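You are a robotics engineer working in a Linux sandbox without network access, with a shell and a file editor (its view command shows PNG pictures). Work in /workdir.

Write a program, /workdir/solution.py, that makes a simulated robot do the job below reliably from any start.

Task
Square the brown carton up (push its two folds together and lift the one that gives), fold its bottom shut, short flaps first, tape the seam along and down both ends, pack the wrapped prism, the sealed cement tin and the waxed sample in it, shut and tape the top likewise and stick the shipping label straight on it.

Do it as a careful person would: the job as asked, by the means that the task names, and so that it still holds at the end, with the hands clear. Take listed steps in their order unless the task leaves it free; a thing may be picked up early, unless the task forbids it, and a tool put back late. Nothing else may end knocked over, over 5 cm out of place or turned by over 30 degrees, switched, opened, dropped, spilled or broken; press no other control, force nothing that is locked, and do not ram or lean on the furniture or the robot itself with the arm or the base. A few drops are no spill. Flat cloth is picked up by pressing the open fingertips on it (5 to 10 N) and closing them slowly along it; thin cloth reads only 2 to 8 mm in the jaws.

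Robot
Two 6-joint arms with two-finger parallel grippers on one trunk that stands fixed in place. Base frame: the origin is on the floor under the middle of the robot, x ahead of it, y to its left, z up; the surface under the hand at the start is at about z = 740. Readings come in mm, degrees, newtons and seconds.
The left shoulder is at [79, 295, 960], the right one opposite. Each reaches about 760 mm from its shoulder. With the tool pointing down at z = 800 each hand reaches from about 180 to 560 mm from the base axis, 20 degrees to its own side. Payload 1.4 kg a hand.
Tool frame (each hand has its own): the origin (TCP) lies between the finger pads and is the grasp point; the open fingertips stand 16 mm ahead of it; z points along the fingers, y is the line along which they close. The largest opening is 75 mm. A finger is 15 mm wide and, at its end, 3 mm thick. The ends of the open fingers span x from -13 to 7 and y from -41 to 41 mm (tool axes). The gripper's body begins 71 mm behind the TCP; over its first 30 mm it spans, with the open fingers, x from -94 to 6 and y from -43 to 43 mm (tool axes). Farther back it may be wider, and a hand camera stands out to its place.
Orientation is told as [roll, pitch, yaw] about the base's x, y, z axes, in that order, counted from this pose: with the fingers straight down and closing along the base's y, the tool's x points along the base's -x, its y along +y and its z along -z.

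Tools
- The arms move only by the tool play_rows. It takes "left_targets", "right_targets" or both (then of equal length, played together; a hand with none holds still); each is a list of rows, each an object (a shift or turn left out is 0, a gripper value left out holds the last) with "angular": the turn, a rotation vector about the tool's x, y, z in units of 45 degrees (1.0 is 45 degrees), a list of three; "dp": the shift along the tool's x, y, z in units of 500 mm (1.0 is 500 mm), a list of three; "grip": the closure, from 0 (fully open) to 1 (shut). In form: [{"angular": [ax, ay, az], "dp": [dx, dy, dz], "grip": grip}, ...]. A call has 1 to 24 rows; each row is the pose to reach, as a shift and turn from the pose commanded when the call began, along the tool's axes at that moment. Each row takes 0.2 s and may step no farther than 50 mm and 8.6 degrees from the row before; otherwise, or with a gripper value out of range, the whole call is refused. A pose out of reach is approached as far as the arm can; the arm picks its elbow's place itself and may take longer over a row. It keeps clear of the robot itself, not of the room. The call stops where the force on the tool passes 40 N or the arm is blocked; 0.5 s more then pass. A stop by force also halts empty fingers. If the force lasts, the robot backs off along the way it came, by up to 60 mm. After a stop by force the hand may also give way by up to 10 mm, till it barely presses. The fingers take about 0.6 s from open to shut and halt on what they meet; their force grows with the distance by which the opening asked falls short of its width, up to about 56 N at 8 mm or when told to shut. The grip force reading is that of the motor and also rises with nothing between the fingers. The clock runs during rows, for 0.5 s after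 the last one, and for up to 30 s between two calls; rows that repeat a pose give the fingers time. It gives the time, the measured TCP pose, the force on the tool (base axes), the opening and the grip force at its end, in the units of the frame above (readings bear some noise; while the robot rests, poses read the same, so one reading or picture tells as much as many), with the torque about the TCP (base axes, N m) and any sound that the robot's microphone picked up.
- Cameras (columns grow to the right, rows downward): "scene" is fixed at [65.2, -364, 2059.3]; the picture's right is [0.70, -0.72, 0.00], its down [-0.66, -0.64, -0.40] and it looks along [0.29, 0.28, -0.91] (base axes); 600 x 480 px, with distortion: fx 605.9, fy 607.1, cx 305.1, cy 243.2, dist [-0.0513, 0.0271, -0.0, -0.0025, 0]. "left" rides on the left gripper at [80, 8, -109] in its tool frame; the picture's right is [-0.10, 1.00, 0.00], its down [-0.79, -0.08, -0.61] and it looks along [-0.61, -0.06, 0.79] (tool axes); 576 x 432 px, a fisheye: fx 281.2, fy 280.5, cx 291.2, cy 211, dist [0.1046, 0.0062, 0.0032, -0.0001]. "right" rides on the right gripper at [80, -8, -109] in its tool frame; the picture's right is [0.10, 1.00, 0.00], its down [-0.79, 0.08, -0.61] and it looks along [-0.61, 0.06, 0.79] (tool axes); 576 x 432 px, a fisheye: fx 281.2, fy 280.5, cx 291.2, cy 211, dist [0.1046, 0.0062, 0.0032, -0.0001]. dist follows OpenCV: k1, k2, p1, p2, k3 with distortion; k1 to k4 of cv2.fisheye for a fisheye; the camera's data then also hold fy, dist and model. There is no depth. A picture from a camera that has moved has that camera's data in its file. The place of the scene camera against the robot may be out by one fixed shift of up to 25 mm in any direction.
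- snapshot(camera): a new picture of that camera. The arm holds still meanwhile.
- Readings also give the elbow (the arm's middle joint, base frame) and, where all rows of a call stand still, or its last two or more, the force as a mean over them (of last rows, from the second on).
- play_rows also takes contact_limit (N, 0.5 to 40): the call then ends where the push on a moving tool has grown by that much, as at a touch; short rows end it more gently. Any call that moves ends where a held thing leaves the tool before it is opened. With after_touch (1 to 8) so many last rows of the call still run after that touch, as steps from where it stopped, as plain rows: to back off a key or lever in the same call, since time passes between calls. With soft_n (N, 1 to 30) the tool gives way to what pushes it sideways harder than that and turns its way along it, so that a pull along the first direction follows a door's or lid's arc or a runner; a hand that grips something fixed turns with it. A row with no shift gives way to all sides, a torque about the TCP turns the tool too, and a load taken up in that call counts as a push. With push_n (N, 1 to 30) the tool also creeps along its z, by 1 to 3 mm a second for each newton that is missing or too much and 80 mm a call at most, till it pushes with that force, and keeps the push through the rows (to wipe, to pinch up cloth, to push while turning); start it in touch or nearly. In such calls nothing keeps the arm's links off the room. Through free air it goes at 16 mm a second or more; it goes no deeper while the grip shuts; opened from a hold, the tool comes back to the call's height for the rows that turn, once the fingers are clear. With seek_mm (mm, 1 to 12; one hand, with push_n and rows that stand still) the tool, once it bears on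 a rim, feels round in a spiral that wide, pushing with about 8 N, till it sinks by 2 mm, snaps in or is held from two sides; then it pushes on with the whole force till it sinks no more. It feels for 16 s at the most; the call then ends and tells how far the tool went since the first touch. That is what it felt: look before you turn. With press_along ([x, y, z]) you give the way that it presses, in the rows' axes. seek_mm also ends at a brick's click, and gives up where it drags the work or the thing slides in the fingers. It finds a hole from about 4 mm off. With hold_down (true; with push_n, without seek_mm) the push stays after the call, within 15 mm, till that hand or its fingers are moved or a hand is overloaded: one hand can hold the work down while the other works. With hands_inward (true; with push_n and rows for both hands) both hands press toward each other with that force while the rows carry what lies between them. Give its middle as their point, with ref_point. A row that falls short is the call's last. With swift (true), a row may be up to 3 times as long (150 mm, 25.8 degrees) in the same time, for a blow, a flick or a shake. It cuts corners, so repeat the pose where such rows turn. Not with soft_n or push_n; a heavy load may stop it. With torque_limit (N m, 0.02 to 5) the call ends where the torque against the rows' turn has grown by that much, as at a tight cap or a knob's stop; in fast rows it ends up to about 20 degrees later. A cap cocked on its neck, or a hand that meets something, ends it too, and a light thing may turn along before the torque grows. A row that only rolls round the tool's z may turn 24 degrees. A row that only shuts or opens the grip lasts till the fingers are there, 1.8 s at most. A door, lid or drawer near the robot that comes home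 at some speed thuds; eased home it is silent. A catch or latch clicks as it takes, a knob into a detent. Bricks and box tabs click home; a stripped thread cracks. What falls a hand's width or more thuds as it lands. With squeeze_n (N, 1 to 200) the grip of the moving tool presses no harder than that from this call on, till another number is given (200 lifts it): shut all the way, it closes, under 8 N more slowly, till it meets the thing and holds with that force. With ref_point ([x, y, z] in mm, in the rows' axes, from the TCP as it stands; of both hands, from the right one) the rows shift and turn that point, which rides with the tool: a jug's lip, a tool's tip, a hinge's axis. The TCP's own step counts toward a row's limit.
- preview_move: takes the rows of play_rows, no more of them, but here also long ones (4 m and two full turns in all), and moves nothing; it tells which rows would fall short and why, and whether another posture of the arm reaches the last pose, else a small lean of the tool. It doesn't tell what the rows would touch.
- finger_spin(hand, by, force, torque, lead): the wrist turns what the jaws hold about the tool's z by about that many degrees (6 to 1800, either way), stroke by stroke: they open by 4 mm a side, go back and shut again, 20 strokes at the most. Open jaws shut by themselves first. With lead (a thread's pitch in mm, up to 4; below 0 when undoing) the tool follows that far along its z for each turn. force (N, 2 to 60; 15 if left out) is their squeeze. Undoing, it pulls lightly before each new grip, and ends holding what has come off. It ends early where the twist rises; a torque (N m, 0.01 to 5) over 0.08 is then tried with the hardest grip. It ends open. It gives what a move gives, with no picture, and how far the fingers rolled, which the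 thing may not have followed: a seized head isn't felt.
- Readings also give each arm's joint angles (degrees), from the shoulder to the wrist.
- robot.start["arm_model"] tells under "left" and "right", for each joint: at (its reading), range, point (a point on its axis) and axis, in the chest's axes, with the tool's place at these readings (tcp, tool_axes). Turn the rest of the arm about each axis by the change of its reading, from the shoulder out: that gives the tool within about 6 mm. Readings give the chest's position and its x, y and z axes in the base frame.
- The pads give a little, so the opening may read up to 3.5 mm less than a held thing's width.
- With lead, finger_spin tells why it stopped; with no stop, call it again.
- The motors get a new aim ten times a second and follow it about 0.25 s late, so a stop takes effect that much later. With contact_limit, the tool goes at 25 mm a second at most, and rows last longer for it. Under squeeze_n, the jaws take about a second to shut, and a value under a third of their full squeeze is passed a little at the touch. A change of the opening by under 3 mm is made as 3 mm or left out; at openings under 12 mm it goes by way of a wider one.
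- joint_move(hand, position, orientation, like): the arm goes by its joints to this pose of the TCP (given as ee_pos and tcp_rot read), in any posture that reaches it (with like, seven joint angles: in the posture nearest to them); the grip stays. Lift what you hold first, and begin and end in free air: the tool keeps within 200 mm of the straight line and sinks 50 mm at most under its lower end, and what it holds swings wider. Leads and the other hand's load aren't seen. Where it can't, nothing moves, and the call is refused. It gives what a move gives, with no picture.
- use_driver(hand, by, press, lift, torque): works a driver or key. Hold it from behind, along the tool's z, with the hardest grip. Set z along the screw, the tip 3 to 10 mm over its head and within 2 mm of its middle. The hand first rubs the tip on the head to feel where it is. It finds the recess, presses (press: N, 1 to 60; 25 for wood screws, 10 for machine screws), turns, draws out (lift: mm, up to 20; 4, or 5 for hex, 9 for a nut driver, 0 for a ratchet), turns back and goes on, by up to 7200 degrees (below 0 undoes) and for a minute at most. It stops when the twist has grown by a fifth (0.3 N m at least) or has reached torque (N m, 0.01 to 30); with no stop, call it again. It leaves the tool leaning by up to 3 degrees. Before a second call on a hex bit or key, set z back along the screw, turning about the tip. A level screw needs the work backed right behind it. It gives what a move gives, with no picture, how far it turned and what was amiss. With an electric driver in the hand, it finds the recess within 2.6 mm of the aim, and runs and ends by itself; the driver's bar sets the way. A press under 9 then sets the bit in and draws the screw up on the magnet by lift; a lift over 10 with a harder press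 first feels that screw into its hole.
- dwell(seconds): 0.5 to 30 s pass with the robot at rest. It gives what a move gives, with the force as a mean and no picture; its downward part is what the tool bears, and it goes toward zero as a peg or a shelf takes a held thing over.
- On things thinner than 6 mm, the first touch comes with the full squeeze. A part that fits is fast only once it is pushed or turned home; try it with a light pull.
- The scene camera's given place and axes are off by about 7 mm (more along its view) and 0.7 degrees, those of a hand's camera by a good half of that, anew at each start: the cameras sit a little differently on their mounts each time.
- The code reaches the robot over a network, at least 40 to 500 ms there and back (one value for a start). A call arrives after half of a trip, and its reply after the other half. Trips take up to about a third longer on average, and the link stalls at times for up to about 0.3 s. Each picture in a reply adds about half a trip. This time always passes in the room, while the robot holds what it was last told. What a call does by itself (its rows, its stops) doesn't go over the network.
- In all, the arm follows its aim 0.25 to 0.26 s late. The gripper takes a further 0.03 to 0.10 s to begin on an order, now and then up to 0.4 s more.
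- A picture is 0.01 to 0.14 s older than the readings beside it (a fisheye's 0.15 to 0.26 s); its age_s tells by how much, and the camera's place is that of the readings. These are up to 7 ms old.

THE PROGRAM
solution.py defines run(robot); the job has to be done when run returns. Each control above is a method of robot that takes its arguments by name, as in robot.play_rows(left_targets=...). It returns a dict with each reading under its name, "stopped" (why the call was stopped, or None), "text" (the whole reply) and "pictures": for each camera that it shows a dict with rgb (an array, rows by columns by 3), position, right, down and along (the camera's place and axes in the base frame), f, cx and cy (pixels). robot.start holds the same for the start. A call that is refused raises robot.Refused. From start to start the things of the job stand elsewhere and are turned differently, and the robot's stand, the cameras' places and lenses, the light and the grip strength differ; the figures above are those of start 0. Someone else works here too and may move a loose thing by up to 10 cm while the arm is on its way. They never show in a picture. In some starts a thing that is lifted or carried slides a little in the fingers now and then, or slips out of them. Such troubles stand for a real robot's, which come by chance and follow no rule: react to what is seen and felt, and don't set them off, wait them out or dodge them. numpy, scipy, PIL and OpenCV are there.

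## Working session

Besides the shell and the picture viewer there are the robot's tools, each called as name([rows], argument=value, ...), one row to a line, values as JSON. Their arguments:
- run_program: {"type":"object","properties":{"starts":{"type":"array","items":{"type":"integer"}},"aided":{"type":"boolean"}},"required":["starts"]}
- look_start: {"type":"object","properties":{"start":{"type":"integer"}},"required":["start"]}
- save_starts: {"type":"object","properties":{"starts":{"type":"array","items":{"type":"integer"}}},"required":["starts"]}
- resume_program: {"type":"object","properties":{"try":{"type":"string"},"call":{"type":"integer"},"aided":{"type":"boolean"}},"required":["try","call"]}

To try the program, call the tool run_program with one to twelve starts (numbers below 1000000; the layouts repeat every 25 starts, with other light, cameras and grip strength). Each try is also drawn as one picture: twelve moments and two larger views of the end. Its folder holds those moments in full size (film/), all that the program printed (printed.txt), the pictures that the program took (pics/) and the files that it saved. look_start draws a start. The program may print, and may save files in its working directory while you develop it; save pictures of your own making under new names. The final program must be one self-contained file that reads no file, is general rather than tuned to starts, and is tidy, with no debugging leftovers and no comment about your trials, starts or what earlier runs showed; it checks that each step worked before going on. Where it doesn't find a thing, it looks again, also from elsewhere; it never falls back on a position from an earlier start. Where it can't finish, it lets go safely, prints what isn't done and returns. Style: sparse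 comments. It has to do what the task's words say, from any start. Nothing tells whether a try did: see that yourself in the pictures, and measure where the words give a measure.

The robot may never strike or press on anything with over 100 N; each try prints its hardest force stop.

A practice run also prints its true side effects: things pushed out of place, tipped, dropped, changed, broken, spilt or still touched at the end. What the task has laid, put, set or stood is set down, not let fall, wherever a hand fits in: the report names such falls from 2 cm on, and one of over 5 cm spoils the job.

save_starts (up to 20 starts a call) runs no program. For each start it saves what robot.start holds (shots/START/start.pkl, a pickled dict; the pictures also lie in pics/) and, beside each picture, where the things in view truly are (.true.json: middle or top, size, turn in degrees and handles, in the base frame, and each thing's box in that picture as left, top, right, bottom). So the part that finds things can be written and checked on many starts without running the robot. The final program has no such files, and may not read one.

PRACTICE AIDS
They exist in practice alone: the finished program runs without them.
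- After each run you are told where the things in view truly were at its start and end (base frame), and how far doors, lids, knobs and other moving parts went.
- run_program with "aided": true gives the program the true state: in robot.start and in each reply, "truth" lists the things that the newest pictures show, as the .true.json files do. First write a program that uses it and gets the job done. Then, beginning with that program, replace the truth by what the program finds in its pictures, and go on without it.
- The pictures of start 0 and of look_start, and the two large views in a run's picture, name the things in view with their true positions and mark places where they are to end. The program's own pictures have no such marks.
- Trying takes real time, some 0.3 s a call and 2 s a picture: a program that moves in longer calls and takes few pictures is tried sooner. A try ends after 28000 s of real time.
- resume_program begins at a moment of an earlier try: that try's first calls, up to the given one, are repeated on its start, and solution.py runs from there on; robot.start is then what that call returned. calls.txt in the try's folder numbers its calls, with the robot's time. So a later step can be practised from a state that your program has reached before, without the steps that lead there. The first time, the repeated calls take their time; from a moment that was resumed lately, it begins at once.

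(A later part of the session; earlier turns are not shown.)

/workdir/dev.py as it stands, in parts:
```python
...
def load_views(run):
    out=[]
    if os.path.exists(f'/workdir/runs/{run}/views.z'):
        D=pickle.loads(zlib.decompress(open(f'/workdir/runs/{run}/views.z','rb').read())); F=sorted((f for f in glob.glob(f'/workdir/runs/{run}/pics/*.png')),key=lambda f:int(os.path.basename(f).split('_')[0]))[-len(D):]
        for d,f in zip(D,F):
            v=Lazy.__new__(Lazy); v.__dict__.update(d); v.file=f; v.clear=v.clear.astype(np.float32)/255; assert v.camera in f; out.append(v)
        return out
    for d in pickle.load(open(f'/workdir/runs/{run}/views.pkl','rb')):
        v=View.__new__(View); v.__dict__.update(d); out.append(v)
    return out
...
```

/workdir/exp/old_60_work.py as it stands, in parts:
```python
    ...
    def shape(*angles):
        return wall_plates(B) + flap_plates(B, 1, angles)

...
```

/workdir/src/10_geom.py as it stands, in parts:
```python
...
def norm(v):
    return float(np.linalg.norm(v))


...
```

run_program(starts=[100,101,102,103,104])

```text
start 100: the program ran to its end; ended at 1250 s after 550 calls; force stops 0; side effects: none; picture: runs/135_start100/film.png
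truly, at the start (base frame, mm): brown carton middle [457.0, -84.0, 742.0], turned -80.0 degrees; wrapped prism middle [268.0, 143.0, 760.0], turned -57.0 degrees; brown carton inside top [414.0, -92.0, 818.0], turned -80.0 degrees; sealed cement tin middle [394.0, 126.0, 760.0], turned 29.0 degrees; waxed sample middle [397.0, 215.0, 760.0], turned 58.0 degrees; shipping label middle [517.0, 155.0, 815.0], turned -80.0 degrees; brown carton left bottom flap middle [368.0, -64.0, 748.0], turned to 0.0 degrees (shut 90.0, open 0.0); brown carton front bottom flap middle [370.0, -99.0, 742.0], turned to 0.0 degrees (shut 90.0, open 0.0); brown carton left wall middle [451.0, -49.0, 748.0], turned to 2.0 degrees (shut 90.0, open 0.0); brown carton back bottom flap middle [396.0, -247.0, 751.0], turned to 0.0 degrees (shut 90.0, open 0.0); label feeder middle [542.0, 160.0, 777.0], turned -80.0 degrees; brown carton back wall middle [484.0, -232.0, 751.0], turned to 178.0 degrees (shut 90.0, open 0.0); brown carton left top flap middle [535.0, -35.0, 748.0], turned to 0.0 degrees (shut 90.0, open 0.0); brown carton front top flap middle [545.0, -68.0, 742.0], turned to 0.0 degrees (shut 90.0, open 0.0); brown carton back top flap middle [571.0, -216.0, 751.0], turned to 0.0 degrees (shut 90.0, open 0.0)
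truly, at the end (base frame, mm): brown carton middle [435.0, -249.0, 792.0], turned 107.0 degrees; shipping label middle [532.0, -220.0, 845.0], turned -162.0 degrees; red tape gun middle [542.0, -467.0, 769.0], turned 21.0 degrees; brown carton left wall middle [542.0, -332.0, 792.0], turned to 89.9 degrees (shut 90.0, open 0.0); brown carton left top flap middle [530.0, -296.0, 839.0], turned to 90.0 degrees (shut 90.0, open 0.0); brown carton front top flap middle [471.0, -237.0, 843.0], turned to 90.2 degrees (shut 90.0, open 0.0); brown carton back top flap middle [545.0, -214.0, 843.0], turned to 90.3 degrees (shut 90.0, open 0.0); brown carton back wall middle [581.0, -203.0, 792.0], turned to 90.1 degrees (shut 90.0, open 0.0); brown carton right top flap middle [486.0, -155.0, 839.0], turned to 90.0 degrees (shut 90.0, open 0.0); brown carton right wall middle [475.0, -119.0, 792.0], turned to 89.9 degrees (shut 90.0, open 0.0); label feeder middle [542.0, 160.0, 777.0], turned -80.0 degrees
truly, parts that move: brown carton left bottom flap turns from 90 (shut) to 0 (open) degrees: 0 at the start, -0.1 to 137 on the way, 89.7 at the end; brown carton front bottom flap turns from 90 (shut) to 0 (open) degrees: 0 at the start, -0.4 to 90.3 on the way, 90 at the end; brown carton left wall turns from 90 (shut) to 0 (open) degrees: 2 at the start, 2 to 135 on the way, 89.9 at the end; brown carton back bottom flap turns from 90 (shut) to 0 (open) degrees: 0 at the start, -2.8 to 90.3 on the way, 90 at the end; brown carton back wall turns from 90 (shut) to 0 (open) degrees: 178 at the start, 45 to 178 on the way, 90.1 at the end; brown carton left top flap turns from 90 (shut) to 0 (open) degrees: 0 at the start, -4.5 to 120.2 on the way, 90 at the end; brown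 carton front top flap turns from 90 (shut) to 0 (open) degrees: 0 at the start, -4.2 to 90.3 on the way, 90.2 at the end; brown carton back top flap turns from 90 (shut) to 0 (open) degrees: 0 at the start, -1.4 to 90.3 on the way, 90.3 at the end
done

start 101: the program ran to its end; ended at 1562 s after 673 calls; force stops 0; side effects: none; picture: runs/135_start101/film.png
truly, at the start (base frame, mm): wrapped prism middle [388.0, 146.0, 760.0], turned -131.0 degrees; brown carton inside top [417.0, -170.0, 818.0], turned -128.0 degrees; sealed cement tin middle [510.0, 254.0, 760.0], turned -74.0 degrees; waxed sample middle [395.0, 23.0, 760.0], turned 71.0 degrees; shipping label middle [610.0, 38.0, 815.0], turned -104.0 degrees; brown carton front bottom flap middle [382.0, -143.0, 742.0], turned to 0.0 degrees (shut 90.0, open 0.0); brown carton left bottom flap middle [406.0, -117.0, 748.0], turned to 0.0 degrees (shut 90.0, open 0.0); brown carton back bottom flap middle [290.0, -262.0, 751.0], turned to 0.0 degrees (shut 90.0, open 0.0); brown carton right bottom flap middle [272.0, -292.0, 744.0], turned to -0.0 degrees (shut 90.0, open 0.0); brown carton left wall middle [474.0, -169.0, 748.0], turned to 2.0 degrees (shut 90.0, open 0.0); brown carton back wall middle [361.0, -316.0, 751.0], turned to 178.0 degrees (shut 90.0, open 0.0); brown carton left top flap middle [541.0, -221.0, 748.0], turned to 0.0 degrees (shut 90.0, open 0.0); brown carton front top flap middle [522.0, -251.0, 742.0], turned to 0.0 degrees (shut 90.0, open 0.0); brown carton back top flap middle [431.0, -370.0, 751.0], turned to 0.0 degrees (shut 90.0, open 0.0); label feeder middle [636.0, 32.0, 777.0], turned -104.0 degrees
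truly, at the end (base frame, mm): brown carton middle [447.0, -280.0, 792.0], turned 116.0 degrees; shipping label middle [495.0, -256.0, 845.0], turned -152.0 degrees; red tape gun middle [448.0, -493.0, 769.0], turned 7.0 degrees; brown carton left wall middle [566.0, -345.0, 792.0], turned to 89.3 degrees (shut 90.0, open 0.0); brown carton left top flap middle [548.0, -311.0, 839.0], turned to 89.9 degrees (shut 90.0, open 0.0); brown carton front top flap middle [481.0, -263.0, 843.0], turned to 90.2 degrees (shut 90.0, open 0.0); brown carton back top flap middle [550.0, -227.0, 843.0], turned to 90.2 degrees (shut 90.0, open 0.0); brown carton right top flap middle [483.0, -179.0, 839.0], turned to 89.9 degrees (shut 90.0, open 0.0); brown carton back wall middle [584.0, -210.0, 792.0], turned to 90.7 degrees (shut 90.0, open 0.0); brown carton right wall middle [466.0, -145.0, 792.0], turned to 89.3 degrees (shut 90.0, open 0.0); carton leaflet middle [750.0, -323.0, 873.0], turned -97.0 degrees
truly, parts that move: brown carton front bottom flap turns from 90 (shut) to 0 (open) degrees: 0 at the start, 0 to 90.3 on the way, 90 at the end; brown carton left bottom flap turns from 90 (shut) to 0 (open) degrees: 0 at the start, -0.5 to 135.7 on the way, 89.7 at the end; brown carton back bottom flap turns from 90 (shut) to 0 (open) degrees: 0 at the start, -3.1 to 90.3 on the way, 90 at the end; brown carton right bottom flap turns from 90 (shut) to 0 (open) degrees: -0 at the start, -0.3 to 141 on the way, 89.7 at the end; brown carton left wall turns from 90 (shut) to 0 (open) degrees: 2 at the start, 2 to 135 on the way, 89.3 at the end; brown carton back wall turns from 90 (shut) to 0 (open) degrees: 178 at the start, 45 to 178 on the way, 90.7 at the end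; brown carton left top flap turns from 90 (shut) to 0 (open) degrees: 0 at the start, -3.5 to 125.8 on the way, 89.9 at the end; brown carton front top flap turns from 90 (shut) to 0 (open) degrees: 0 at the start, -1.5 to 90.3 on the way, 90.2 at the end
setback: the carton has not opened
setback: the left hand has missed its fold
setback: the right hand has slipped off the fold
setback: the left hand has missed its fold
done

start 102: the program ran to its end; ended at 1127 s after 545 calls; force stops 0; side effects: none; picture: runs/135_start102/film.png
truly, at the start (base frame, mm): brown carton middle [505.0, -133.0, 742.0], turned -105.0 degrees; wrapped prism middle [339.0, 186.0, 760.0], turned -64.0 degrees; brown carton inside top [462.0, -121.0, 818.0], turned -105.0 degrees; sealed cement tin middle [452.0, 117.0, 760.0], turned -133.0 degrees; waxed sample middle [478.0, 206.0, 760.0], turned 18.0 degrees; shipping label middle [616.0, 123.0, 815.0], turned -121.0 degrees; brown carton front bottom flap middle [419.0, -109.0, 742.0], turned to 0.0 degrees (shut 90.0, open 0.0); brown carton left bottom flap middle [432.0, -76.0, 748.0], turned to 0.0 degrees (shut 90.0, open 0.0); brown carton back bottom flap middle [380.0, -254.0, 751.0], turned to 0.0 degrees (shut 90.0, open 0.0); brown carton left wall middle [514.0, -99.0, 748.0], turned to 2.0 degrees (shut 90.0, open 0.0); brown carton back wall middle [465.0, -277.0, 751.0], turned to 178.0 degrees (shut 90.0, open 0.0); label feeder middle [638.0, 109.0, 777.0], turned -121.0 degrees; brown carton left top flap middle [596.0, -121.0, 748.0], turned to 0.0 degrees (shut 90.0, open 0.0); brown carton front top flap middle [591.0, -156.0, 742.0], turned to 0.0 degrees (shut 90.0, open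 0.0); brown carton back top flap middle [551.0, -301.0, 751.0], turned to 0.0 degrees (shut 90.0, open 0.0)
truly, at the end (base frame, mm): brown carton middle [440.0, -283.0, 792.0], turned 108.0 degrees; shipping label middle [490.0, -260.0, 845.0], turned -161.0 degrees; red tape gun middle [532.0, -528.0, 769.0], turned 34.0 degrees; brown carton left wall middle [548.0, -364.0, 792.0], turned to 89.4 degrees (shut 90.0, open 0.0); brown carton left top flap middle [535.0, -328.0, 839.0], turned to 90.0 degrees (shut 90.0, open 0.0); brown carton front top flap middle [476.0, -271.0, 843.0], turned to 90.3 degrees (shut 90.0, open 0.0); brown carton back top flap middle [549.0, -245.0, 843.0], turned to 90.2 degrees (shut 90.0, open 0.0); brown carton back wall middle [585.0, -233.0, 792.0], turned to 90.6 degrees (shut 90.0, open 0.0); brown carton right top flap middle [490.0, -188.0, 839.0], turned to 90.0 degrees (shut 90.0, open 0.0); brown carton right wall middle [477.0, -152.0, 792.0], turned to 89.4 degrees (shut 90.0, open 0.0)
truly, parts that move: brown carton front bottom flap turns from 90 (shut) to 0 (open) degrees: 0 at the start, -0.1 to 90.3 on the way, 90 at the end; brown carton left bottom flap turns from 90 (shut) to 0 (open) degrees: 0 at the start, -0.3 to 139.9 on the way, 89.7 at the end; brown carton back bottom flap turns from 90 (shut) to 0 (open) degrees: 0 at the start, -1.7 to 90.3 on the way, 90 at the end; brown carton left wall turns from 90 (shut) to 0 (open) degrees: 2 at the start, 2 to 135 on the way, 89.4 at the end; brown carton back wall turns from 90 (shut) to 0 (open) degrees: 178 at the start, 45 to 178 on the way, 90.6 at the end; brown carton left top flap turns from 90 (shut) to 0 (open) degrees: 0 at the start,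 0 to 120.7 on the way, 90 at the end; brown carton front top flap turns from 90 (shut) to 0 (open) degrees: 0 at the start, -1.5 to 90.3 on the way, 90.3 at the end; brown carton back top flap turns from 90 (shut) to 0 (open) degrees: 0 at the start, -1.1 to 90.3 on the way, 90.2 at the end
done

start 103: the program ran to its end; ended at 1363 s after 589 calls; force stops 0; side effects: none; picture: runs/135_start103/film.png
truly, at the start (base frame, mm): brown carton middle [462.0, -30.0, 742.0], turned -95.0 degrees; wrapped prism middle [276.0, 168.0, 760.0], turned 108.0 degrees; brown carton inside top [418.0, -26.0, 818.0], turned -95.0 degrees; sealed cement tin middle [375.0, 173.0, 760.0], turned 152.0 degrees; waxed sample middle [329.0, 332.0, 760.0], turned 135.0 degrees; shipping label middle [459.0, 256.0, 815.0], turned -72.0 degrees; brown carton front bottom flap middle [373.0, -22.0, 742.0], turned to 0.0 degrees (shut 90.0, open 0.0); brown carton left bottom flap middle [381.0, 13.0, 748.0], turned to 0.0 degrees (shut 90.0, open 0.0); brown carton back bottom flap middle [359.0, -171.0, 751.0], turned to 0.0 degrees (shut 90.0, open 0.0); label feeder middle [484.0, 264.0, 777.0], turned -72.0 degrees; brown carton left wall middle [465.0, 5.0, 748.0], turned to 2.0 degrees (shut 90.0, open 0.0); brown carton back wall middle [448.0, -180.0, 751.0], turned to 178.0 degrees (shut 90.0, open 0.0); brown carton left top flap middle [550.0, -4.0, 748.0], turned to 0.0 degrees (shut 90.0, open 0.0); brown carton front top flap middle [550.0, -39.0, 742.0], turned to 0.0 degrees (shut 90.0, open 0.0); brown carton back top flap middle [536.0, -188.0, 751.0], turned to 0.0 degrees (shut 90.0, open 0.0)
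truly, at the end (base frame, mm): brown carton middle [455.0, -220.0, 792.0], turned 106.0 degrees; shipping label middle [506.0, -206.0, 845.0], turned -163.0 degrees; red tape gun middle [536.0, -413.0, 769.0], turned 20.0 degrees; brown carton left wall middle [560.0, -306.0, 792.0], turned to 89.5 degrees (shut 90.0, open 0.0); brown carton left top flap middle [549.0, -270.0, 839.0], turned to 89.9 degrees (shut 90.0, open 0.0); brown carton front top flap middle [492.0, -210.0, 843.0], turned to 90.2 degrees (shut 90.0, open 0.0); brown carton back top flap middle [566.0, -188.0, 843.0], turned to 90.2 degrees (shut 90.0, open 0.0); brown carton back wall middle [603.0, -177.0, 792.0], turned to 90.5 degrees (shut 90.0, open 0.0); label feeder middle [484.0, 264.0, 777.0], turned -72.0 degrees; brown carton right top flap middle [509.0, -128.0, 839.0], turned to 89.9 degrees (shut 90.0, open 0.0); brown carton right wall middle [498.0, -91.0, 792.0], turned to 89.5 degrees (shut 90.0, open 0.0)
truly, parts that move: brown carton front bottom flap turns from 90 (shut) to 0 (open) degrees: 0 at the start, -0.2 to 90.3 on the way, 90 at the end; brown carton left bottom flap turns from 90 (shut) to 0 (open) degrees: 0 at the start, -0.3 to 139.5 on the way, 89.7 at the end; brown carton back bottom flap turns from 90 (shut) to 0 (open) degrees: 0 at the start, -1.4 to 90.3 on the way, 90 at the end; brown carton left wall turns from 90 (shut) to 0 (open) degrees: 2 at the start, 2 to 135 on the way, 89.5 at the end; brown carton back wall turns from 90 (shut) to 0 (open) degrees: 178 at the start, 45 to 178 on the way, 90.5 at the end; brown carton left top flap turns from 90 (shut) to 0 (open) degrees: 0 at the start, 0 to 122.9 on the way, 89.9 at the end; brown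 carton front top flap turns from 90 (shut) to 0 (open) degrees: 0 at the start, -1.5 to 90.3 on the way, 90.2 at the end; brown carton back top flap turns from 90 (shut) to 0 (open) degrees: 0 at the start, -0.7 to 90.3 on the way, 90.2 at the end
setback: the tape gun has slipped in the fingers
done

start 104: the program ran to its end; ended at 1411 s after 624 calls; force stops 0; side effects: none; picture: runs/135_start104/film.png
truly, at the start (base frame, mm): brown carton middle [500.0, -241.0, 742.0], turned -92.0 degrees; wrapped prism middle [468.0, 92.0, 760.0], turned 172.0 degrees; brown carton inside top [456.0, -239.0, 818.0], turned -92.0 degrees; sealed cement tin middle [591.0, 3.0, 760.0], turned 30.0 degrees; waxed sample middle [447.0, 215.0, 760.0], turned -6.0 degrees; shipping label middle [725.0, -6.0, 815.0], turned -66.0 degrees; brown carton left bottom flap middle [417.0, -203.0, 748.0], turned to 0.0 degrees (shut 90.0, open 0.0); brown carton front bottom flap middle [412.0, -238.0, 742.0], turned to 0.0 degrees (shut 90.0, open 0.0); brown carton left wall middle [502.0, -206.0, 748.0], turned to 2.0 degrees (shut 90.0, open 0.0); brown carton back bottom flap middle [406.0, -388.0, 751.0], turned to 0.0 degrees (shut 90.0, open 0.0); brown carton back wall middle [495.0, -391.0, 751.0], turned to 178.0 degrees (shut 90.0, open 0.0); brown carton left top flap middle [587.0, -209.0, 748.0], turned to 0.0 degrees (shut 90.0, open 0.0); brown carton front top flap middle [589.0, -244.0, 742.0], turned to 0.0 degrees (shut 90.0, open 0.0); brown carton back top flap middle [584.0, -394.0, 751.0], turned to 0.0 degrees (shut 90.0, open 0.0)
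truly, at the end (base frame, mm): brown carton middle [443.0, -308.0, 792.0], turned 124.0 degrees; brown carton inside top [507.0, -266.0, 748.0], turned 124.0 degrees; shipping label middle [523.0, -259.0, 845.0], turned -147.0 degrees; red tape gun middle [566.0, -633.0, 769.0], turned -4.0 degrees; brown carton left wall middle [568.0, -358.0, 792.0], turned to 89.0 degrees (shut 90.0, open 0.0); brown carton left top flap middle [546.0, -327.0, 839.0], turned to 89.9 degrees (shut 90.0, open 0.0); brown carton front top flap middle [474.0, -287.0, 843.0], turned to 90.2 degrees (shut 90.0, open 0.0); brown carton back top flap middle [537.0, -243.0, 843.0], turned to 90.3 degrees (shut 90.0, open 0.0); brown carton back wall middle [569.0, -221.0, 792.0], turned to 91.0 degrees (shut 90.0, open 0.0); brown carton right top flap middle [466.0, -203.0, 839.0], turned to 89.9 degrees (shut 90.0, open 0.0)
truly, parts that move: brown carton left bottom flap turns from 90 (shut) to 0 (open) degrees: 0 at the start, 0 to 132.1 on the way, 89.7 at the end; brown carton front bottom flap turns from 90 (shut) to 0 (open) degrees: 0 at the start, -0.3 to 90.3 on the way, 90 at the end; brown carton left wall turns from 90 (shut) to 0 (open) degrees: 2 at the start, 2 to 135 on the way, 89 at the end; brown carton back bottom flap turns from 90 (shut) to 0 (open) degrees: 0 at the start, -2.3 to 90.3 on the way, 90 at the end; brown carton back wall turns from 90 (shut) to 0 (open) degrees: 178 at the start, 45 to 178 on the way, 91 at the end; brown carton left top flap turns from 90 (shut) to 0 (open) degrees: 0 at the start, -3.8 to 127.6 on the way, 89.9 at the end; brown carton front top flap turns from 90 (shut) to 0 (open) degrees: 0 at the start, -1.4 to 90.3 on the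 way, 90.2 at the end; brown carton back top flap turns from 90 (shut) to 0 (open) degrees: 0 at the start, -0.2 to 90.3 on the way, 90.3 at the end
setback: the right hand has slipped off the fold
setback: the sealed cement tin is not in the jaws
done
```

```bash
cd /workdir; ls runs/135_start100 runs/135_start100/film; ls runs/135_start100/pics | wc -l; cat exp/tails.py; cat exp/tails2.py
```

```text
runs/135_start100:
calls.txt
film
film.png
pics
printed.txt
solution.py

runs/135_start100/film:
00_0s.png
01_110s.png
02_261s.png
03_451s.png
04_630s.png
05_745s.png
06_837s.png
07_943s.png
08_999s.png
09_1101s.png
10_1179s.png
11_1250s.png
320
exec(open('/workdir/dev.py').read())
ims=[]
for run in sys.argv[1:]:
    V=load_views(os.path.basename(run))
    for st in (5,12):
        L=[v for v in V if v.step==st and v.camera=='left']
        if not L: continue
        v=L[-1]; B=rig_of(v).carton.T
        ims.append(bright(gaze(v,apply(B,(-HALF[0],0,0)),170,200,marks=[apply(B,(-HALF[0],40,LID-d)) for d in range(0,101,10)])))
tile(ims,min(8,len(ims)),'/workdir/v/a.png')
exec(open('/workdir/dev.py').read())
ims=[]
for run in sys.argv[1:]:
    V=load_views(os.path.basename(run))
    L=[v for v in V if v.step==12 and v.camera=='left']
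    if not L: continue
    v=L[-1]; B=rig_of(v).carton.T
    line=np.array([(-HALF[0],0,LID-d) for d in np.arange(30,60,1.5)])
    px=v.project(apply(B,line[:,None]+np.outer((0,-8,8,-52,-44,44,52),(0,1,0))))
    w=v.sample(px,tones(v)[...,0]); print(os.path.basename(run), ''.join(str(int(np.clip(10*x,0,9))) for x in w[:,:3].mean(1)-np.median(w[:,3:],1)))
    def q(v):
        e=apply(inv(B),v.T[:3,3])-(HALF[0],0,0); p=v.project(apply(B,[(HALF[0],y,z) for y in(-30,30) for z in (-20,40)]))
        return e[0]/norm(e)**2*v.sample(p,v.clear).min()
    R=[v for v in V if v.step in(12,13) and v.camera=='right'][1:]
    v=max(R,key=q); ims.append(bright(gaze(v,apply(B,(HALF[0],0,0)),150,150)))
tile(ims,8,'/workdir/v/a.png')
```

View /workdir/runs/135_start100/film.png

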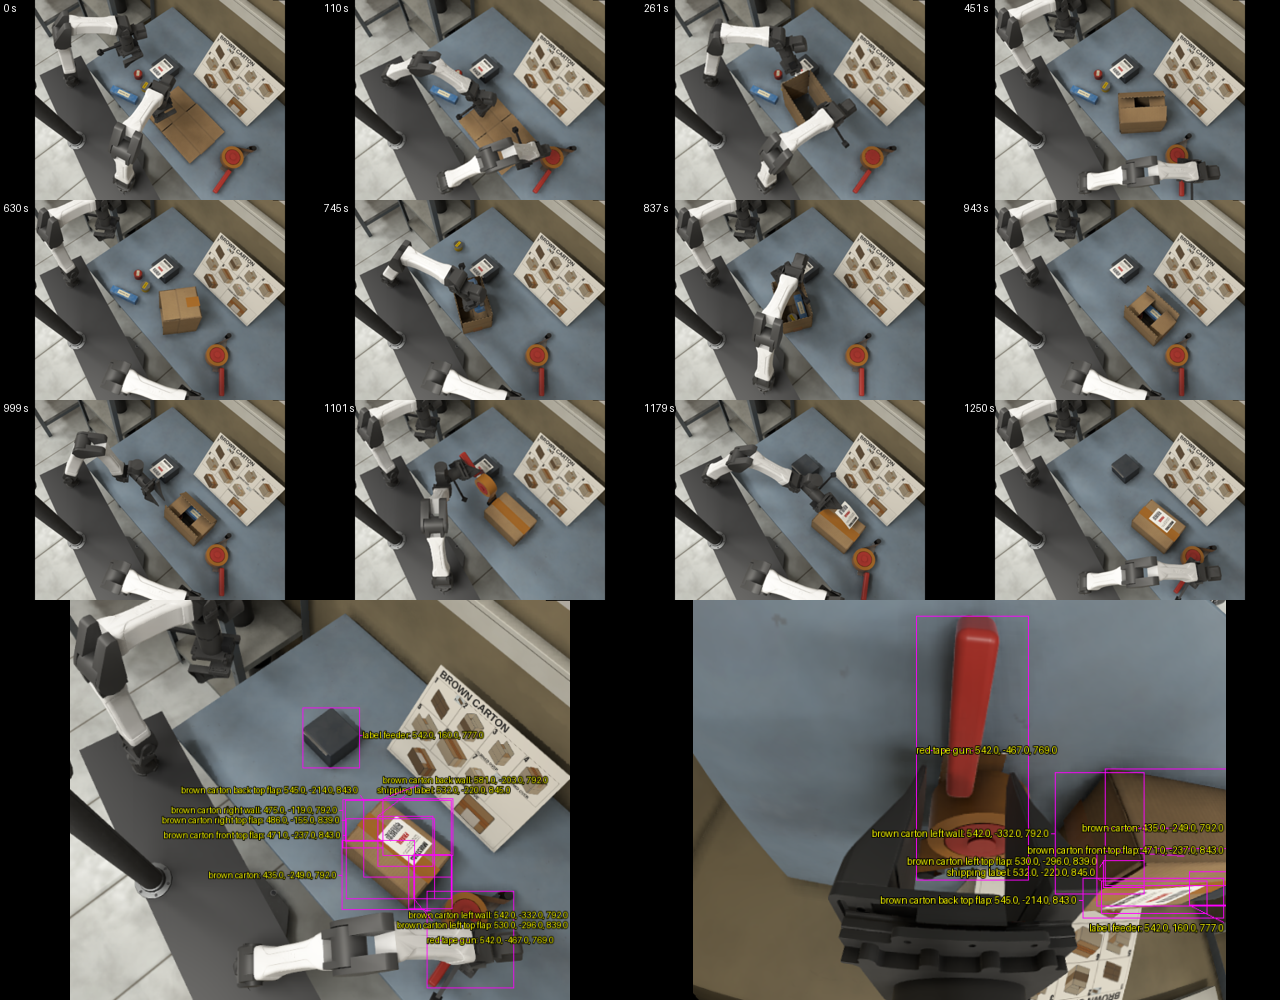

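```bash
cd /workdir && ls runs/135_start100/pics | tail -24; tail -5 runs/135_start100/calls.txt | cut -c1-200; cat runs/135_start100/pics/$(ls runs/135_start100/pics | grep left.json | tail -1); grep -n "def gaze" -A22 dev.py; grep -n "def bright" -A6 dev.py; grep -n "def tile" -A10 dev.py
```

```text
531_left.json
531_left.png
534_scene.json
534_scene.png
541_scene.json
541_scene.png
542_scene.json
542_scene.png
543_right.json
543_right.png
568_scene.json
568_scene.png
569_left.json
569_left.png
570_right.json
570_right.png
572_scene.json
572_scene.png
573_right.json
573_right.png
580_scene.json
580_scene.png
581_right.json
581_right.png
546 1245.8 s play_rows
547 1247.2 s play_rows
548 1249.1 s play_rows
549 1249.3 s snapshot
550 1249.6 s snapshot
{"position": [242.2, 450.7, 1106.3], "right": [0.6849, 0.7286, 0.0114], "down": [0.5723, -0.5475, 0.6105], "along": [0.451, -0.4116, -0.7919], "f": 281.2, "cx": 291.2, "cy": 211.0, "fy": 280.5, "dist": [0.1046, 0.0062, 0.0032, -0.0001], "model": "fisheye", "age_s": 0.164}35:def gaze(v,target,width,size=420,up=(0,0,1),marks=()):
36-    """undistorted look at target, `width` mm wide"""
37-    o=v.T[:3,3]; a=unit(np.asarray(target,float)-o); r=unit(np.cross(a,up)); d=np.cross(a,r)
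38-    s=(np.arange(size)/size-.5)*width; P=np.asarray(target,float)+s[None,:,None]*r+s[:,None,None]*d
39-    im=cv2.remap(v.rgb,v.project(P).astype(np.float32),None,cv2.INTER_CUBIC)
40-    for m in marks:
41-        w=m-o; w=w*((np.asarray(target)-o)@a)/(w@a); cv2.circle(im,(int((w@r/width+.5)*size),int((w@d/width+.5)*size)),1,(0,255,0),-1)
42-    return im
43-def bright(im,g=0.7): return (255*(im/255.)**g).astype(np.uint8)
44-def last_run(): return sorted(os.listdir('/workdir/runs'),key=lambda r:int(r.split('_')[0]))[-1]
45-def prep(V,rig=None,tints=None):
46-    """gives old stored views their masks and tints"""
47-    rig=rig or Rig(FakeRobot(20))
48-    for v in V:
49-        v.shares={}
50-        if not hasattr(v,'clear'):
51-            T=v.T; B={h:a.bulk(v.joints[h],v.openings[h]).balls for h,a in rig.arm.items()}
52-            if v.camera!='scene': B[v.camera]=moved(T@inv(rig.arm[v.camera].at(v.joints[v.camera])@v.mount),B[v.camera])
53-            v.hide(np.vstack(list(B.values())))
54-    tints=tints or {c:table_tone([v for v in V if v.camera==c][:6]) for c in {v.camera for v in V}}
55-    for v in V: v.tints=tints
56-    return V
57-def draw_edges(v,looks,reach=5,im=None,k=2):
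43:def bright(im,g=0.7): return (255*(im/255.)**g).astype(np.uint8)
44-def last_run(): return sorted(os.listdir('/workdir/runs'),key=lambda r:int(r.split('_')[0]))[-1]
45-def prep(V,rig=None,tints=None):
46-    """gives old stored views their masks and tints"""
47-    rig=rig or Rig(FakeRobot(20))
48-    for v in V:
49-        v.shares={}
17:def tile(ims,cols,out):
18-    h=max(i.shape[0] for i in ims); w=max(i.shape[1] for i in ims)
19-    M=np.zeros((h*((len(ims)+cols-1)//cols),w*cols,3),np.uint8)
20-    for k,i in enumerate(ims): M[(k//cols)*h:(k//cols)*h+i.shape[0],(k%cols)*w:(k%cols)*w+i.shape[1]]=i
21-    Image.fromarray(M).save(out)
22-class FakeRobot:
23-    Refused=RuntimeError
24-    def __init__(s,n): s.start=pickle.load(open(f'/workdir/shots/{n}/start.pkl','rb'))
25-def load_views(run):
26-    out=[]
27-    if os.path.exists(f'/workdir/runs/{run}/views.z'):
```

```bash
cd /workdir && cat src/70_tape.py
```

```text
ROLLER, ROLLER_RADIUS = vec(236, -35, 0), 12.0
END, FIRST, CUT, SLIDE = HALF[0] + ROLLER_RADIUS, -56.0, -57.0, 44.0
GUN_TILTS = (0, 8, 15, 22)
STATIONS = [(-END - 30, FIRST, 92), (-END, FIRST, 92), (-END, 12, 92), (-55, 12, 85), (15, 12, 63), (85, 12, 42),
            (END, 10, 36), (END, CUT, 36), (END, CUT, 60), (END + 25, CUT, 60)]


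def on_top(x):
    return x, 12, np.interp(x, (-92, -42, 90), (90, 83, 42))


class Stroke:
    """The gun's way over the seam. A step is the roller's x and z, the gun's slope, and its push along x and z."""

    def __init__(self, rig, B, grasp):
        self.rig, self.arm, self.grasp = rig, rig.arm["right"], grasp
        self.S = B @ pose((0, 0, LID), rz(180))
        self.step = vec(-END - 30, FIRST, 92, 0, 0)
        self.brink = next((x for x in range(40, 90, 5) if rig.inland(apply(self.S, (x, 0, 0))) < 20), 90)

    def gun(self, x, z, slope):
        R = np.column_stack([(-cosd(slope), 0, -sind(slope)), (-sind(slope), 0, cosd(slope)), (0, 1, 0)])
        return self.S @ place((x, 0, z), R, ROLLER)

    def hand(self, x, z, slope):
        return self.gun(x, z, slope) @ self.grasp

    def wrench(self, step):
        force = self.S[:3, 0] * step[3] + UP * step[4]
        return np.r_[force, np.cross(apply(self.gun(*step[:3]), ROLLER) - self.hand(*step[:3])[:3, 3], force) / 1000]

    def roller(self):
        return apply(inv(self.S) @ self.arm.now @ inv(self.grasp), ROLLER)

    def learn(self, off):
        """Takes note that the roller truly lies so far from where it is reckoned."""
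        self.grasp = pose(-(self.grasp @ inv(self.arm.now) @ self.S)[:3, :3] @ off) @ self.grasp

    def check_hold(self):
        """Sees by the hub of the roll how the gun has slid or sagged in the fingers, and allows for that."""
        def slid(x):
            return turned(pose(x[:3]), ry(x[3]), arm.grasp[:3, 3])

        arm, view = self.arm, self.rig.look("right")
        view.hide(NOTHING)
        x, _, agreed = fit_outline(lambda x: placed({"red": Gun.looks["red"][1:]}, arm.now @ inv(arm.grasp) @ slid(x)),
                                   vec(5, 3, 2, 5), [view], (18, 10, 6, 3, 2))
        log("   hold", x, round(agreed, 2))  # dev
        require(agreed > 0.4 and abs(x[3]) < 20, "the tape gun has slipped in the fingers")
        upright, self.grasp = pose(ROLLER - apply(slid(x), ROLLER)) @ self.grasp, inv(slid(x)) @ self.grasp
        if min(arm.solve(self.hand(*key))[1] for key in STATIONS) < 2:
            self.grasp = upright
        arm.hold(arm.held, inv(slid(x)) @ arm.grasp)

    def go(self, *keys, mm=7.0, rest=1):
        """Gives the number of times that the tape was heard coming off the roll."""
        steps, rips = [], self.rig.heard.count("rip")
        for key in map(np.array, keys):
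            d = key - self.step
            steps += list(np.linspace(self.step, key, 1 + max(1, math.ceil(max(norm(d[:2]) / mm, abs(d[2]) / 3, norm(d[3:]) / 2))))[1:])
            self.step = key
        self.rig.run({"right": [self.hand(*s[:3]) for s in steps]}, push={"right": [self.wrench(s) for s in steps]}, rest=rest)
        log("   gun", ints(self.step), "at", ints(self.roller()), "F", ints(self.arm.force @ self.S[:3, :3]))  # dev
        behind, above = self.roller()[::2] - self.step[:2]
        require(abs(above) < 25 and abs(behind) < (80 if self.step[0] > 110 else 30), "the tape gun has been held up")
        return self.rig.heard.count("rip") - rips

    def bulk(self, *keys):
        return [Balls(np.vstack([self.arm.bulk(self.arm.solve(self.hand(*key))[0], Gun.width).balls, moved(self.gun(*key), Gun.balls)]))
                for key in keys]


def stroke_for(rig, B, things):
    """The best tilt of the hand on the gun for taping the carton there."""
    strokes = [(abs(tilt - 8) / 8, Stroke(rig, B, Gun.grasp(tilt))) for tilt in GUN_TILTS]
    tight = min(room(moved(strokes[0][1].gun(*key), Gun.balls), things) for key in STATIONS)
    options = [(cost + max(0, 30 - tight) / 2 + (90 - s.brink) / 5, [s.hand(*key) for key in STATIONS], s.grasp)
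               for cost, s in strokes if tight > 8]
    return choose(rig, "right", options, things + [carton_body(B, top=LID)], Gun.width)


def steadying(rig, stroke, things):
    """Where the left hand can wait for the gun to pass, and then hold the carton down."""
    S, left, dice = stroke.S, rig.arm["left"], rig.dice()
    passing = stroke.bulk(*map(on_top, (-55, -10, 35)))
    ending = stroke.bulk(on_top(stroke.brink - 3), (END, CUT, 36), (END + 20, CUT, 60))
    body = [Box(S, (-HALF[0], -HALF[1], -200), (HALF[0], HALF[1], 0))]

    def options():
        for _ in range(150):
            R = leaning(dice, unit(S[:3, 1] * 0.4 - UP), 30)
            x, y = dice.uniform((max(-55, stroke.brink - 110), -60), (stroke.brink - 60, -25))
            T = tip_on(apply(S, (x, y, 0)), R, -UP)
            wait = shifted(T, UP * 25 + S[:3, 1] * (-105 - y))
            q, spare = left.solve(wait)
            if spare > 2 and rig.inland(apply(S, (x, y, 0))) > 20 and room(left.balls(q, 0), passing) > 20:
                yield 10 * (1 + R[2, 2]) - x / 15 - y / 8, [wait, (T, body)], (wait, T)
    return choose(rig, "left", options(), things + ending, 0, clear=30, least=12)


def taping_cost(rig, B, things):
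    """That takes in what follows: steadying the light carton and turning it over, or labelling the full one."""
    things = rig.things(rig.carton, rig.gun, *rig.items)
    cost, grasp = stroke_for(rig, B, things)
    bottom = [lambda: steadying(rig, Stroke(rig, B, grasp), things)[0] / 2, lambda: tipping_cost(rig, B, things) / 2]
    slid = B @ pose((SLIDE + 8, 0, 0))
    top = [lambda: max(0, 10 - room(moved(slid, wire(rig.carton.boxes)), things)), lambda: min(30, label_cost(rig, slid, things) / 3)]
    return total_of(lambda: cost, lambda: pin_for(rig, B, things)[0], *(bottom if rig.carton.lower == OPEN else top))


def gun_mover(rig, goal):
    gun, things = rig.gun, rig.things(rig.gun, *rig.items)
    return min((hold_for(rig, h, gun, Gun.grasps(), gun.T, blend(gun.T, goal, 0.5), goal, things=things) + (h,) for h in HANDS),
               key=lambda plan: plan[0])


def free_gun(rig, *places):
    """Moves the items away from these places of the gun, and from where the jaws take its handle."""
    balls = np.vstack([Gun.balls + (0, 0, 0, 8), (35, 0, 0, 48)])
    make_room(rig, [rig.carton.T], *[Balls(moved(T, balls)) for T in places])


def move_gun(rig, goal):
    """Slides the gun over the table, or carries it where something is in the way."""
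    gun, (_, grasp, hand) = rig.gun, gun_mover(rig, goal)
    require(grasp is not None, "the tape gun is out of reach")
    free_gun(rig, gun.T, goal)
    apart = [min(gun.distance(blend(gun.T, goal, t), other) for other in rig.loose(gun)) for t in np.linspace(0, 1, 9)]
    take(rig, hand, gun, grasp)
    if min(apart) < min(5, apart[0] - 3):
        rig.go(hand, from_above(rig.arm[hand].goal)[0], mm=12)
        bring_over(rig, hand, goal)
    set_down(rig, hand, goal)
    rig.find(gun, [rig.look("scene"), rig.look(hand)])


def return_gun(rig):
    """Brings the gun to its place, in stages if the wrist cannot turn it at once."""
    gun = rig.gun
    for _ in range(7):
        stages = (blend(gun.T @ pose(gun.middle), gun.home @ pose(gun.middle), t) @ pose(-gun.middle) for t in (1, 0.75, 0.5, 0.3))
        goal = next((T for T in stages if gun_mover(rig, T)[0] < 70 and all(gun.distance(T, t) > 0 for t in rig.loose(gun, *rig.items))), None)
        mm, deg = (38, 22) if goal is None else (22, 15)
        if norm(apply(gun.T, gun.middle) - apply(gun.home, gun.middle)) < mm and close(gun, gun.home, mm + 13, deg):
            return
        if goal is None:
            draw(rig, gun, lambda T: gap(T, gun.home)[0] / 5)
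        else:
            move_gun(rig, goal)
    raise Trouble("the tape gun is not back in its place")


def ready_gun(rig, grasp):
    """Turns the gun till the wrist can take it as the taping needs."""
    gun = rig.gun

    def cost(T):
        return hold_for(rig, "right", gun, [(0, grasp)], T, turned(T, rz(-5), T[:3, 3]), things=rig.things(gun, *rig.items))[0]

    for patience in (12, 30, 60):
        if cost(gun.T) > patience:
            there, goal = find_place(gun.at, [(*gun.home[:2, 3], heading(gun.home) + 30)], (25, 25, 12), lambda T: footing(rig, gun, T, rig.items, 15),
                                     lambda T: total_of(lambda: 2 * cost(T), lambda: gun_mover(rig, T)[0]))
            log("gun", where(gun.T), round(min(999, cost(gun.T))), "to", goal is not None and where(goal), round(min(there, 999)))  # dev
            if goal is None:
                return_gun(rig)
            elif cost(goal) + 6 < cost(gun.T):
                move_gun(rig, goal)
    free_gun(rig, gun.T)
    require(hold_for(rig, "right", gun, [(0, grasp)], gun.T)[0] < math.inf, "the tape gun cannot be taken")


def put_gun_down(rig):
    """Lays the gun where it was taken, or near there if the carton has come too close."""
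    gun, arm = rig.gun, rig.arm["right"]

    def ground(T):
        return 0 if min(gun.distance(T, other) for other in rig.loose(gun)) > 15 and rig.inland(apply(T, gun.middle)) > 40 else math.inf

    def reach(T):
        return 0 if min(arm.solve(P)[1] for P in from_above(T @ arm.grasp)) > 2 else math.inf

    if gun.distance(gun.T, rig.carton) < 15:
        gun.T = cheapest([(99, gun.T), find_place(gun.at, [(*gun.T[:2, 3], heading(gun.T))], (15, 15, 8), ground, reach)])[1]
    bring_over(rig, "right", gun.T)
    set_down(rig, "right", gun.T)


def tape(rig):
    """Shuts the long flaps and runs the gun up one end, along the seam and down the other end."""
    carton, right = rig.carton, rig.arm["right"]
    position(rig, taping_cost, taping_place(carton), dragging if carton.upper == SHUT else carrying, 70)
    B, things = carton.T, rig.things(carton, rig.gun)
    grasp, pin = stroke_for(rig, B, things)[1], pin_for(rig, B, things)[1]
    require(grasp is not None and pin, "the seam is out of reach")
    steady = steadying(rig, Stroke(rig, B, grasp), things)[1] if carton.lower == OPEN else None
    ready_gun(rig, grasp)
    take(rig, "right", rig.gun, grasp)
    rig.go("right", shifted(right.goal, UP * 90), mm=12)
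    pin_flaps(rig, pin)
    run_seam(rig, Stroke(rig, B, right.grasp), things + [carton_body(B, top=LID)], steady)
    put_gun_down(rig)
    require(taped(carton, rig.review()[:1], [(x, 0, LID) for x in range(-100, 101, 5)]), "there is no tape on the seam")
    carton.tapings += 1
    tail = [(-HALF[0], 0, LID - down) for down in range(10, 53 if carton.tapings < 3 else 38)]
    views = rig.peek("left", apply(carton.T, (-HALF[0], 0, 10)), apply(carton.T, (-270, 0, 190)))
    require(taped(carton, views, tail), "the tape does not reach down the second end")
    rig.park()


def taping_place(carton):
    return [(450, -100, -30) if carton.lower == OPEN else (480, -170, -60)]


def run_seam(rig, stroke, things, steady):
    left = rig.arm["left"]
    rig.travel("right", stroke.hand(*stroke.step[:3]), things, speed=0.7)
    stroke.check_hold()
    stroke.go((-END, FIRST, 92, 0, 0), (-END, FIRST, 92, 6.5, 0), rest=3)
    stroke.learn(vec(-END - stroke.roller()[0], 0, 0))
    rips = stroke.go((-END, -36, 92, 6.5, 1), mm=1.5)
    rips += stroke.go((-END, -8, 92, 6.5, 1), (-END, 2, 92, 3, 1), (-END + 3, 18, 91, 0.5, 0), (-98, 19, 90, 0.5, 0), mm=5)
    require(rips, "the tape has not taken on the first end")
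    stroke.go((-95, 12, 90, 0.5, 0), (-92, 12, 90, 0.5, -4), (-85, 12, 89, 0.5, -7), (-42, 12, 83, 0.5, -7))
    rig.carton.fold(SHUT)
    trace(rig, "on")  # dev
    rig.run({"left": [left.aim] * 3}, push={"left": [-UP * 12, -UP * 6, UP * 0]})
    rig.go("left", shifted(left.goal, UP * 25 + stroke.S[:3, 0] * 20))
    rig.travel("left", steady[0] if steady else rig.parks["left"], things, opening=0 if steady else 75)
    stroke.check_hold()
    if steady:
        stroke.go((*on_top(stroke.brink), 0.5, -7))
        rig.go("left", shifted(steady[1], UP * 20))
        rig.go("left", steady[1], mm=7)
        rig.run({"left": [steady[1]] * 4}, push={"left": [-UP * force for force in (4, 8, 13, 18)]})
    stroke.go((*on_top(90), 0.5, -7))
    stroke.check_hold()
    stroke.learn(UP * (9.5 - stroke.roller()[2]))
    trace(rig, "held")  # dev
    stroke.go((106, 12, 38, 0.5, -6), (114, 13, 36, 0, 0), (END, 10, 36, 0, 0), (END, -12, 36, 0, -1), mm=5)
    stroke.go((END - 6, -14, 36, -3.5, -1), mm=2, rest=2)
    # The tape takes only under a firm push. The full carton cannot be held here, so the roller keeps it sliding.
    push, slide = (-8, 0) if steady else (-4.7, SLIDE)
    wall = np.clip(stroke.roller()[0] + 1, END - 16, END)
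    for z, ahead in ((-18, 0.27), (-30, 0.4), (-41, 0.58), (-49, 0.8), (CUT, 1)):
        stroke.go((wall - slide * ahead, z, 36, push, -1), mm=1.5)
    stroke.go((wall - slide, CUT, 60, -3.5, -1))
    rig.carton.T = rig.carton.T @ pose((wall - stroke.roller()[0], 0, 0))
    stroke.go((wall - slide, CUT, 60, 0, 0), (END + 25, CUT, 60, 0, 0))
    trace(rig, f"cut {rips}")  # dev
    if steady:
        rig.run({"left": [steady[1]] * 3}, push={"left": [-UP * 12, -UP * 6, UP * 0]})
        rig.go("left", shifted(steady[1], UP * 20), steady[0])
        rig.park("left")


def taped(carton, views, line):
    """Whether a line shows tape, which is warmer in colour than the card beside it, wherever it is in view."""
    bare = 0
    for view in views:
        px = view.project(apply(carton.T, np.array(line)[:, None] + np.outer((0, -8, 8, -56, -44, 44, 56), (0, 1, 0))))
        warmth = np.where(view.sample(px, view.clear) > 0.9, view.sample(px, tones(view)[..., 0]), np.nan)
        warmth = warmth[np.isfinite(warmth[:, :3]).all(1) & (np.isfinite(warmth[:, 3:]).sum(1) > 1)]
        contrast = np.array([np.abs(row[:3] - np.nanmedian(row[3:])).max() for row in warmth])
        log("   tape", "".join(str(int(min(9, 10 * c))) for c in contrast))  # dev
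        bare += (contrast < max(0.09, np.median(contrast) / 2)).sum() if len(contrast) else 0
    return bare < 3
```

```bash
cd /workdir && cat > exp/endview.py <<'EOF'
# endview.py RUN:lx,ly,rx,ry ... -> v/a.png: per run the top and both end walls as the program's last pictures show them
import sys,os,json,numpy as np,cv2
from PIL import Image
def load(run,n):
    j=json.load(open(f'/workdir/runs/{run}/pics/{n}.json')); j['rgb']=np.array(Image.open(f'/workdir/runs/{run}/pics/{n}.png').convert('RGB')); j['n']=n; return j
def project(j,P):
    R=np.array([j['right'],j['down'],j['along']]); c=(P-np.array(j['position']))@R.T; k=j['dist']
    if j.get('model')=='fisheye':
        r=np.hypot(c[...,0],c[...,1])+1e-9; t=np.arctan2(r,c[...,2]); d=t*(1+k[0]*t**2+k[1]*t**4+k[2]*t**6+k[3]*t**8); x,y=c[...,0]/r*d,c[...,1]/r*d
    else:
        x,y=c[...,0]/c[...,2],c[...,1]/c[...,2]; r2=x*x+y*y; s=1+k[0]*r2+k[1]*r2*r2; x,y=x*s,y*s
    return np.stack([j['f']*x+j['cx'],j['fy']*y+j['cy']],-1)
def gaze(j,t,width,size,up=(0,0,1)):
    a=t-np.array(j['position']); a/=np.linalg.norm(a); r=np.cross(a,up); r/=np.linalg.norm(r); d=np.cross(a,r)
    s=(np.arange(size)/size-.5)*width
    im=cv2.remap(j['rgb'],project(j,t+s[None,:,None]*r+s[:,None,None]*d).astype(np.float32),None,cv2.INTER_CUBIC)
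    im=(255*(im/255.)**.65).astype(np.uint8); cv2.putText(im,j['n'],(2,10),0,.35,(0,255,0)); return im
cols=[]
for arg in sys.argv[1:]:
    run,e=arg.split(':'); e=np.array(e.split(','),float).reshape(2,2); E=np.c_[e,[792,792]]; C=E.mean(0)
    names=sorted({f.rsplit('.',1)[0] for f in os.listdir(f'/workdir/runs/{run}/pics')},key=lambda n:int(n.split('_')[0]))
    J=[load(run,n) for n in names[-int(os.environ.get('N',19)):]]
    sc=[j for j in J if 'scene' in j['n']][-1]
    ims=[gaze(sc,C+(0,0,50),280,210,np.cross(E[0]-E[1],(0,0,1)))]
    for p in E:
        n=(p-C)/np.linalg.norm(p-C)
        def q(j):
            v=np.array(j['position'])-p; px=project(j,p+np.array([(0,0,-20),(0,0,45)])); h,w=j['rgb'].shape[:2]
            return v@n/(v@v)*j['f']*((px>8).all() and (px<(w-8,h-8)).all())
        ims.append(gaze(max(J,key=q),p,200,210))
    cols.append(np.vstack(ims))
Image.fromarray(np.hstack(cols)).save('/workdir/v/a.png')
EOF
python3 exp/endview.py 135_start100:542,-332,475,-119 135_start101:566,-345,466,-145 135_start102:548,-364,477,-152 135_start103:560,-306,498,-91 135_start104:568,-358,444,-171
```

```text
(no output)
```

View /workdir/v/a.png

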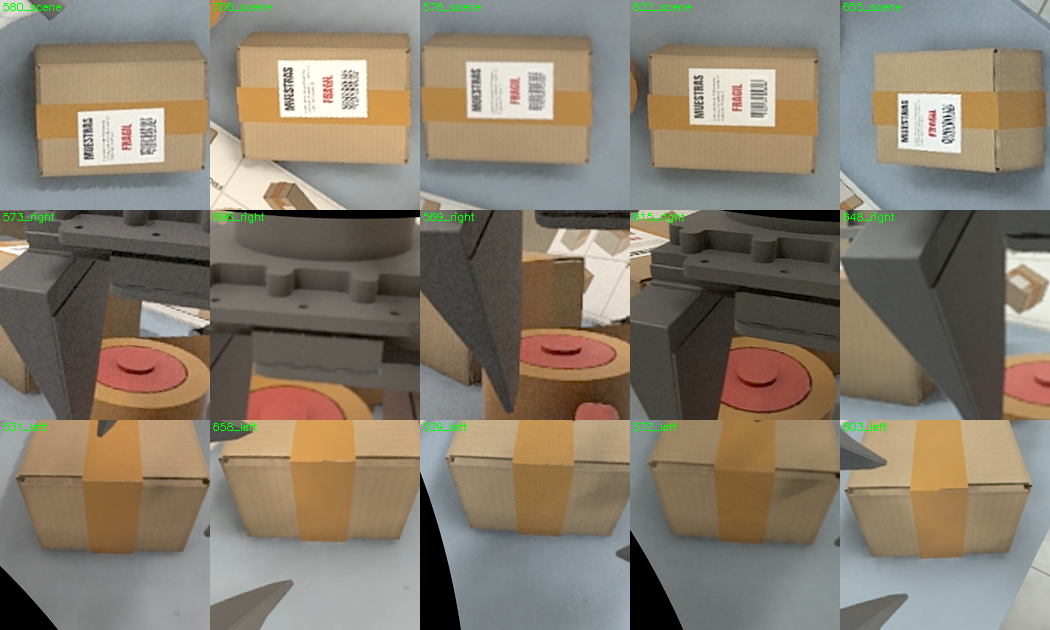

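```bash
cd /workdir; sed -n 1,45p src/74_label.py
```

```text
LAYING = ((-36, 110), (-32, 78), (-34, 66), (-40, 54), (-47, 42))
LEAVING = (-80, 45)


def label_grasp(yaw, flip):
    return place((0, 8, 0), rz(yaw) @ axes((0, 1, 0), y=(0, 0, flip)), (-3, 0, 8))


def peeling(feeder, grasp, pitch):
    """The hand's poses as it comes to the label's free end, takes it, and pulls it off."""
    P = feeder @ pose((0, -30, 0), rx(-pitch)) @ pose((0, -26, 0)) @ grasp
    return [shifted(P, feeder[:3, :3] @ off) for off in ((0, -45, 0), (0, 0, 0), (0, -25, 20), (0, -55, 70))]


def laying(S, grasp, x, z):
    return S @ pose((x, 0, z), rz(-90) @ rx(-20)) @ grasp


def label_places(B):
    """Poses for the label: lengthwise on a long flap, x toward the end that is laid first."""
    return [B @ pose((0, y, LID), rz(turn)) for y, turn in itertools.product((-24, 24), (0, 180))]


def lay_for(rig, hand, grasps, B, things):
    """The best place for the label, grasp on it, and axes of the other hand, which presses it on."""
    body, dice, plans = [carton_body(B, LID, LID)], rig.dice(), []
    for S in label_places(B):
        def options(h):
            if h == hand:
                return [(cost, [laying(S, way[0], *at) for at in (LAYING[0], LAYING[-1], LEAVING)], way) for cost, way in grasps]
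            return [(25 * (1 + R[2, 2]), [(tip_on(apply(S, at), R, -UP), body) for at in ((85, 0, 50), (42, 0, 0), (-42, 0, 0))], R)
                    for R in (leaning(dice, -UP, 38) for _ in range(60))]

        cost, ways = choose_pair(rig, options, things)
        plans.append((cost, ways and (S, ways[hand], ways[rig.other(hand).hand])))
    return cheapest(plans)


def label_for(rig, B, things):
    plans = []
    for hand in HANDS:
        ways = [(abs(yaw) / 8 + pitch / 8, (label_grasp(yaw, flip), pitch)) for yaw in range(-60, 61, 12) for flip in (1, -1) for pitch in (0, 14, 26)]
        options = [(cost, peeling(rig.feeder.T, *way), way) for cost, way in ways]
```

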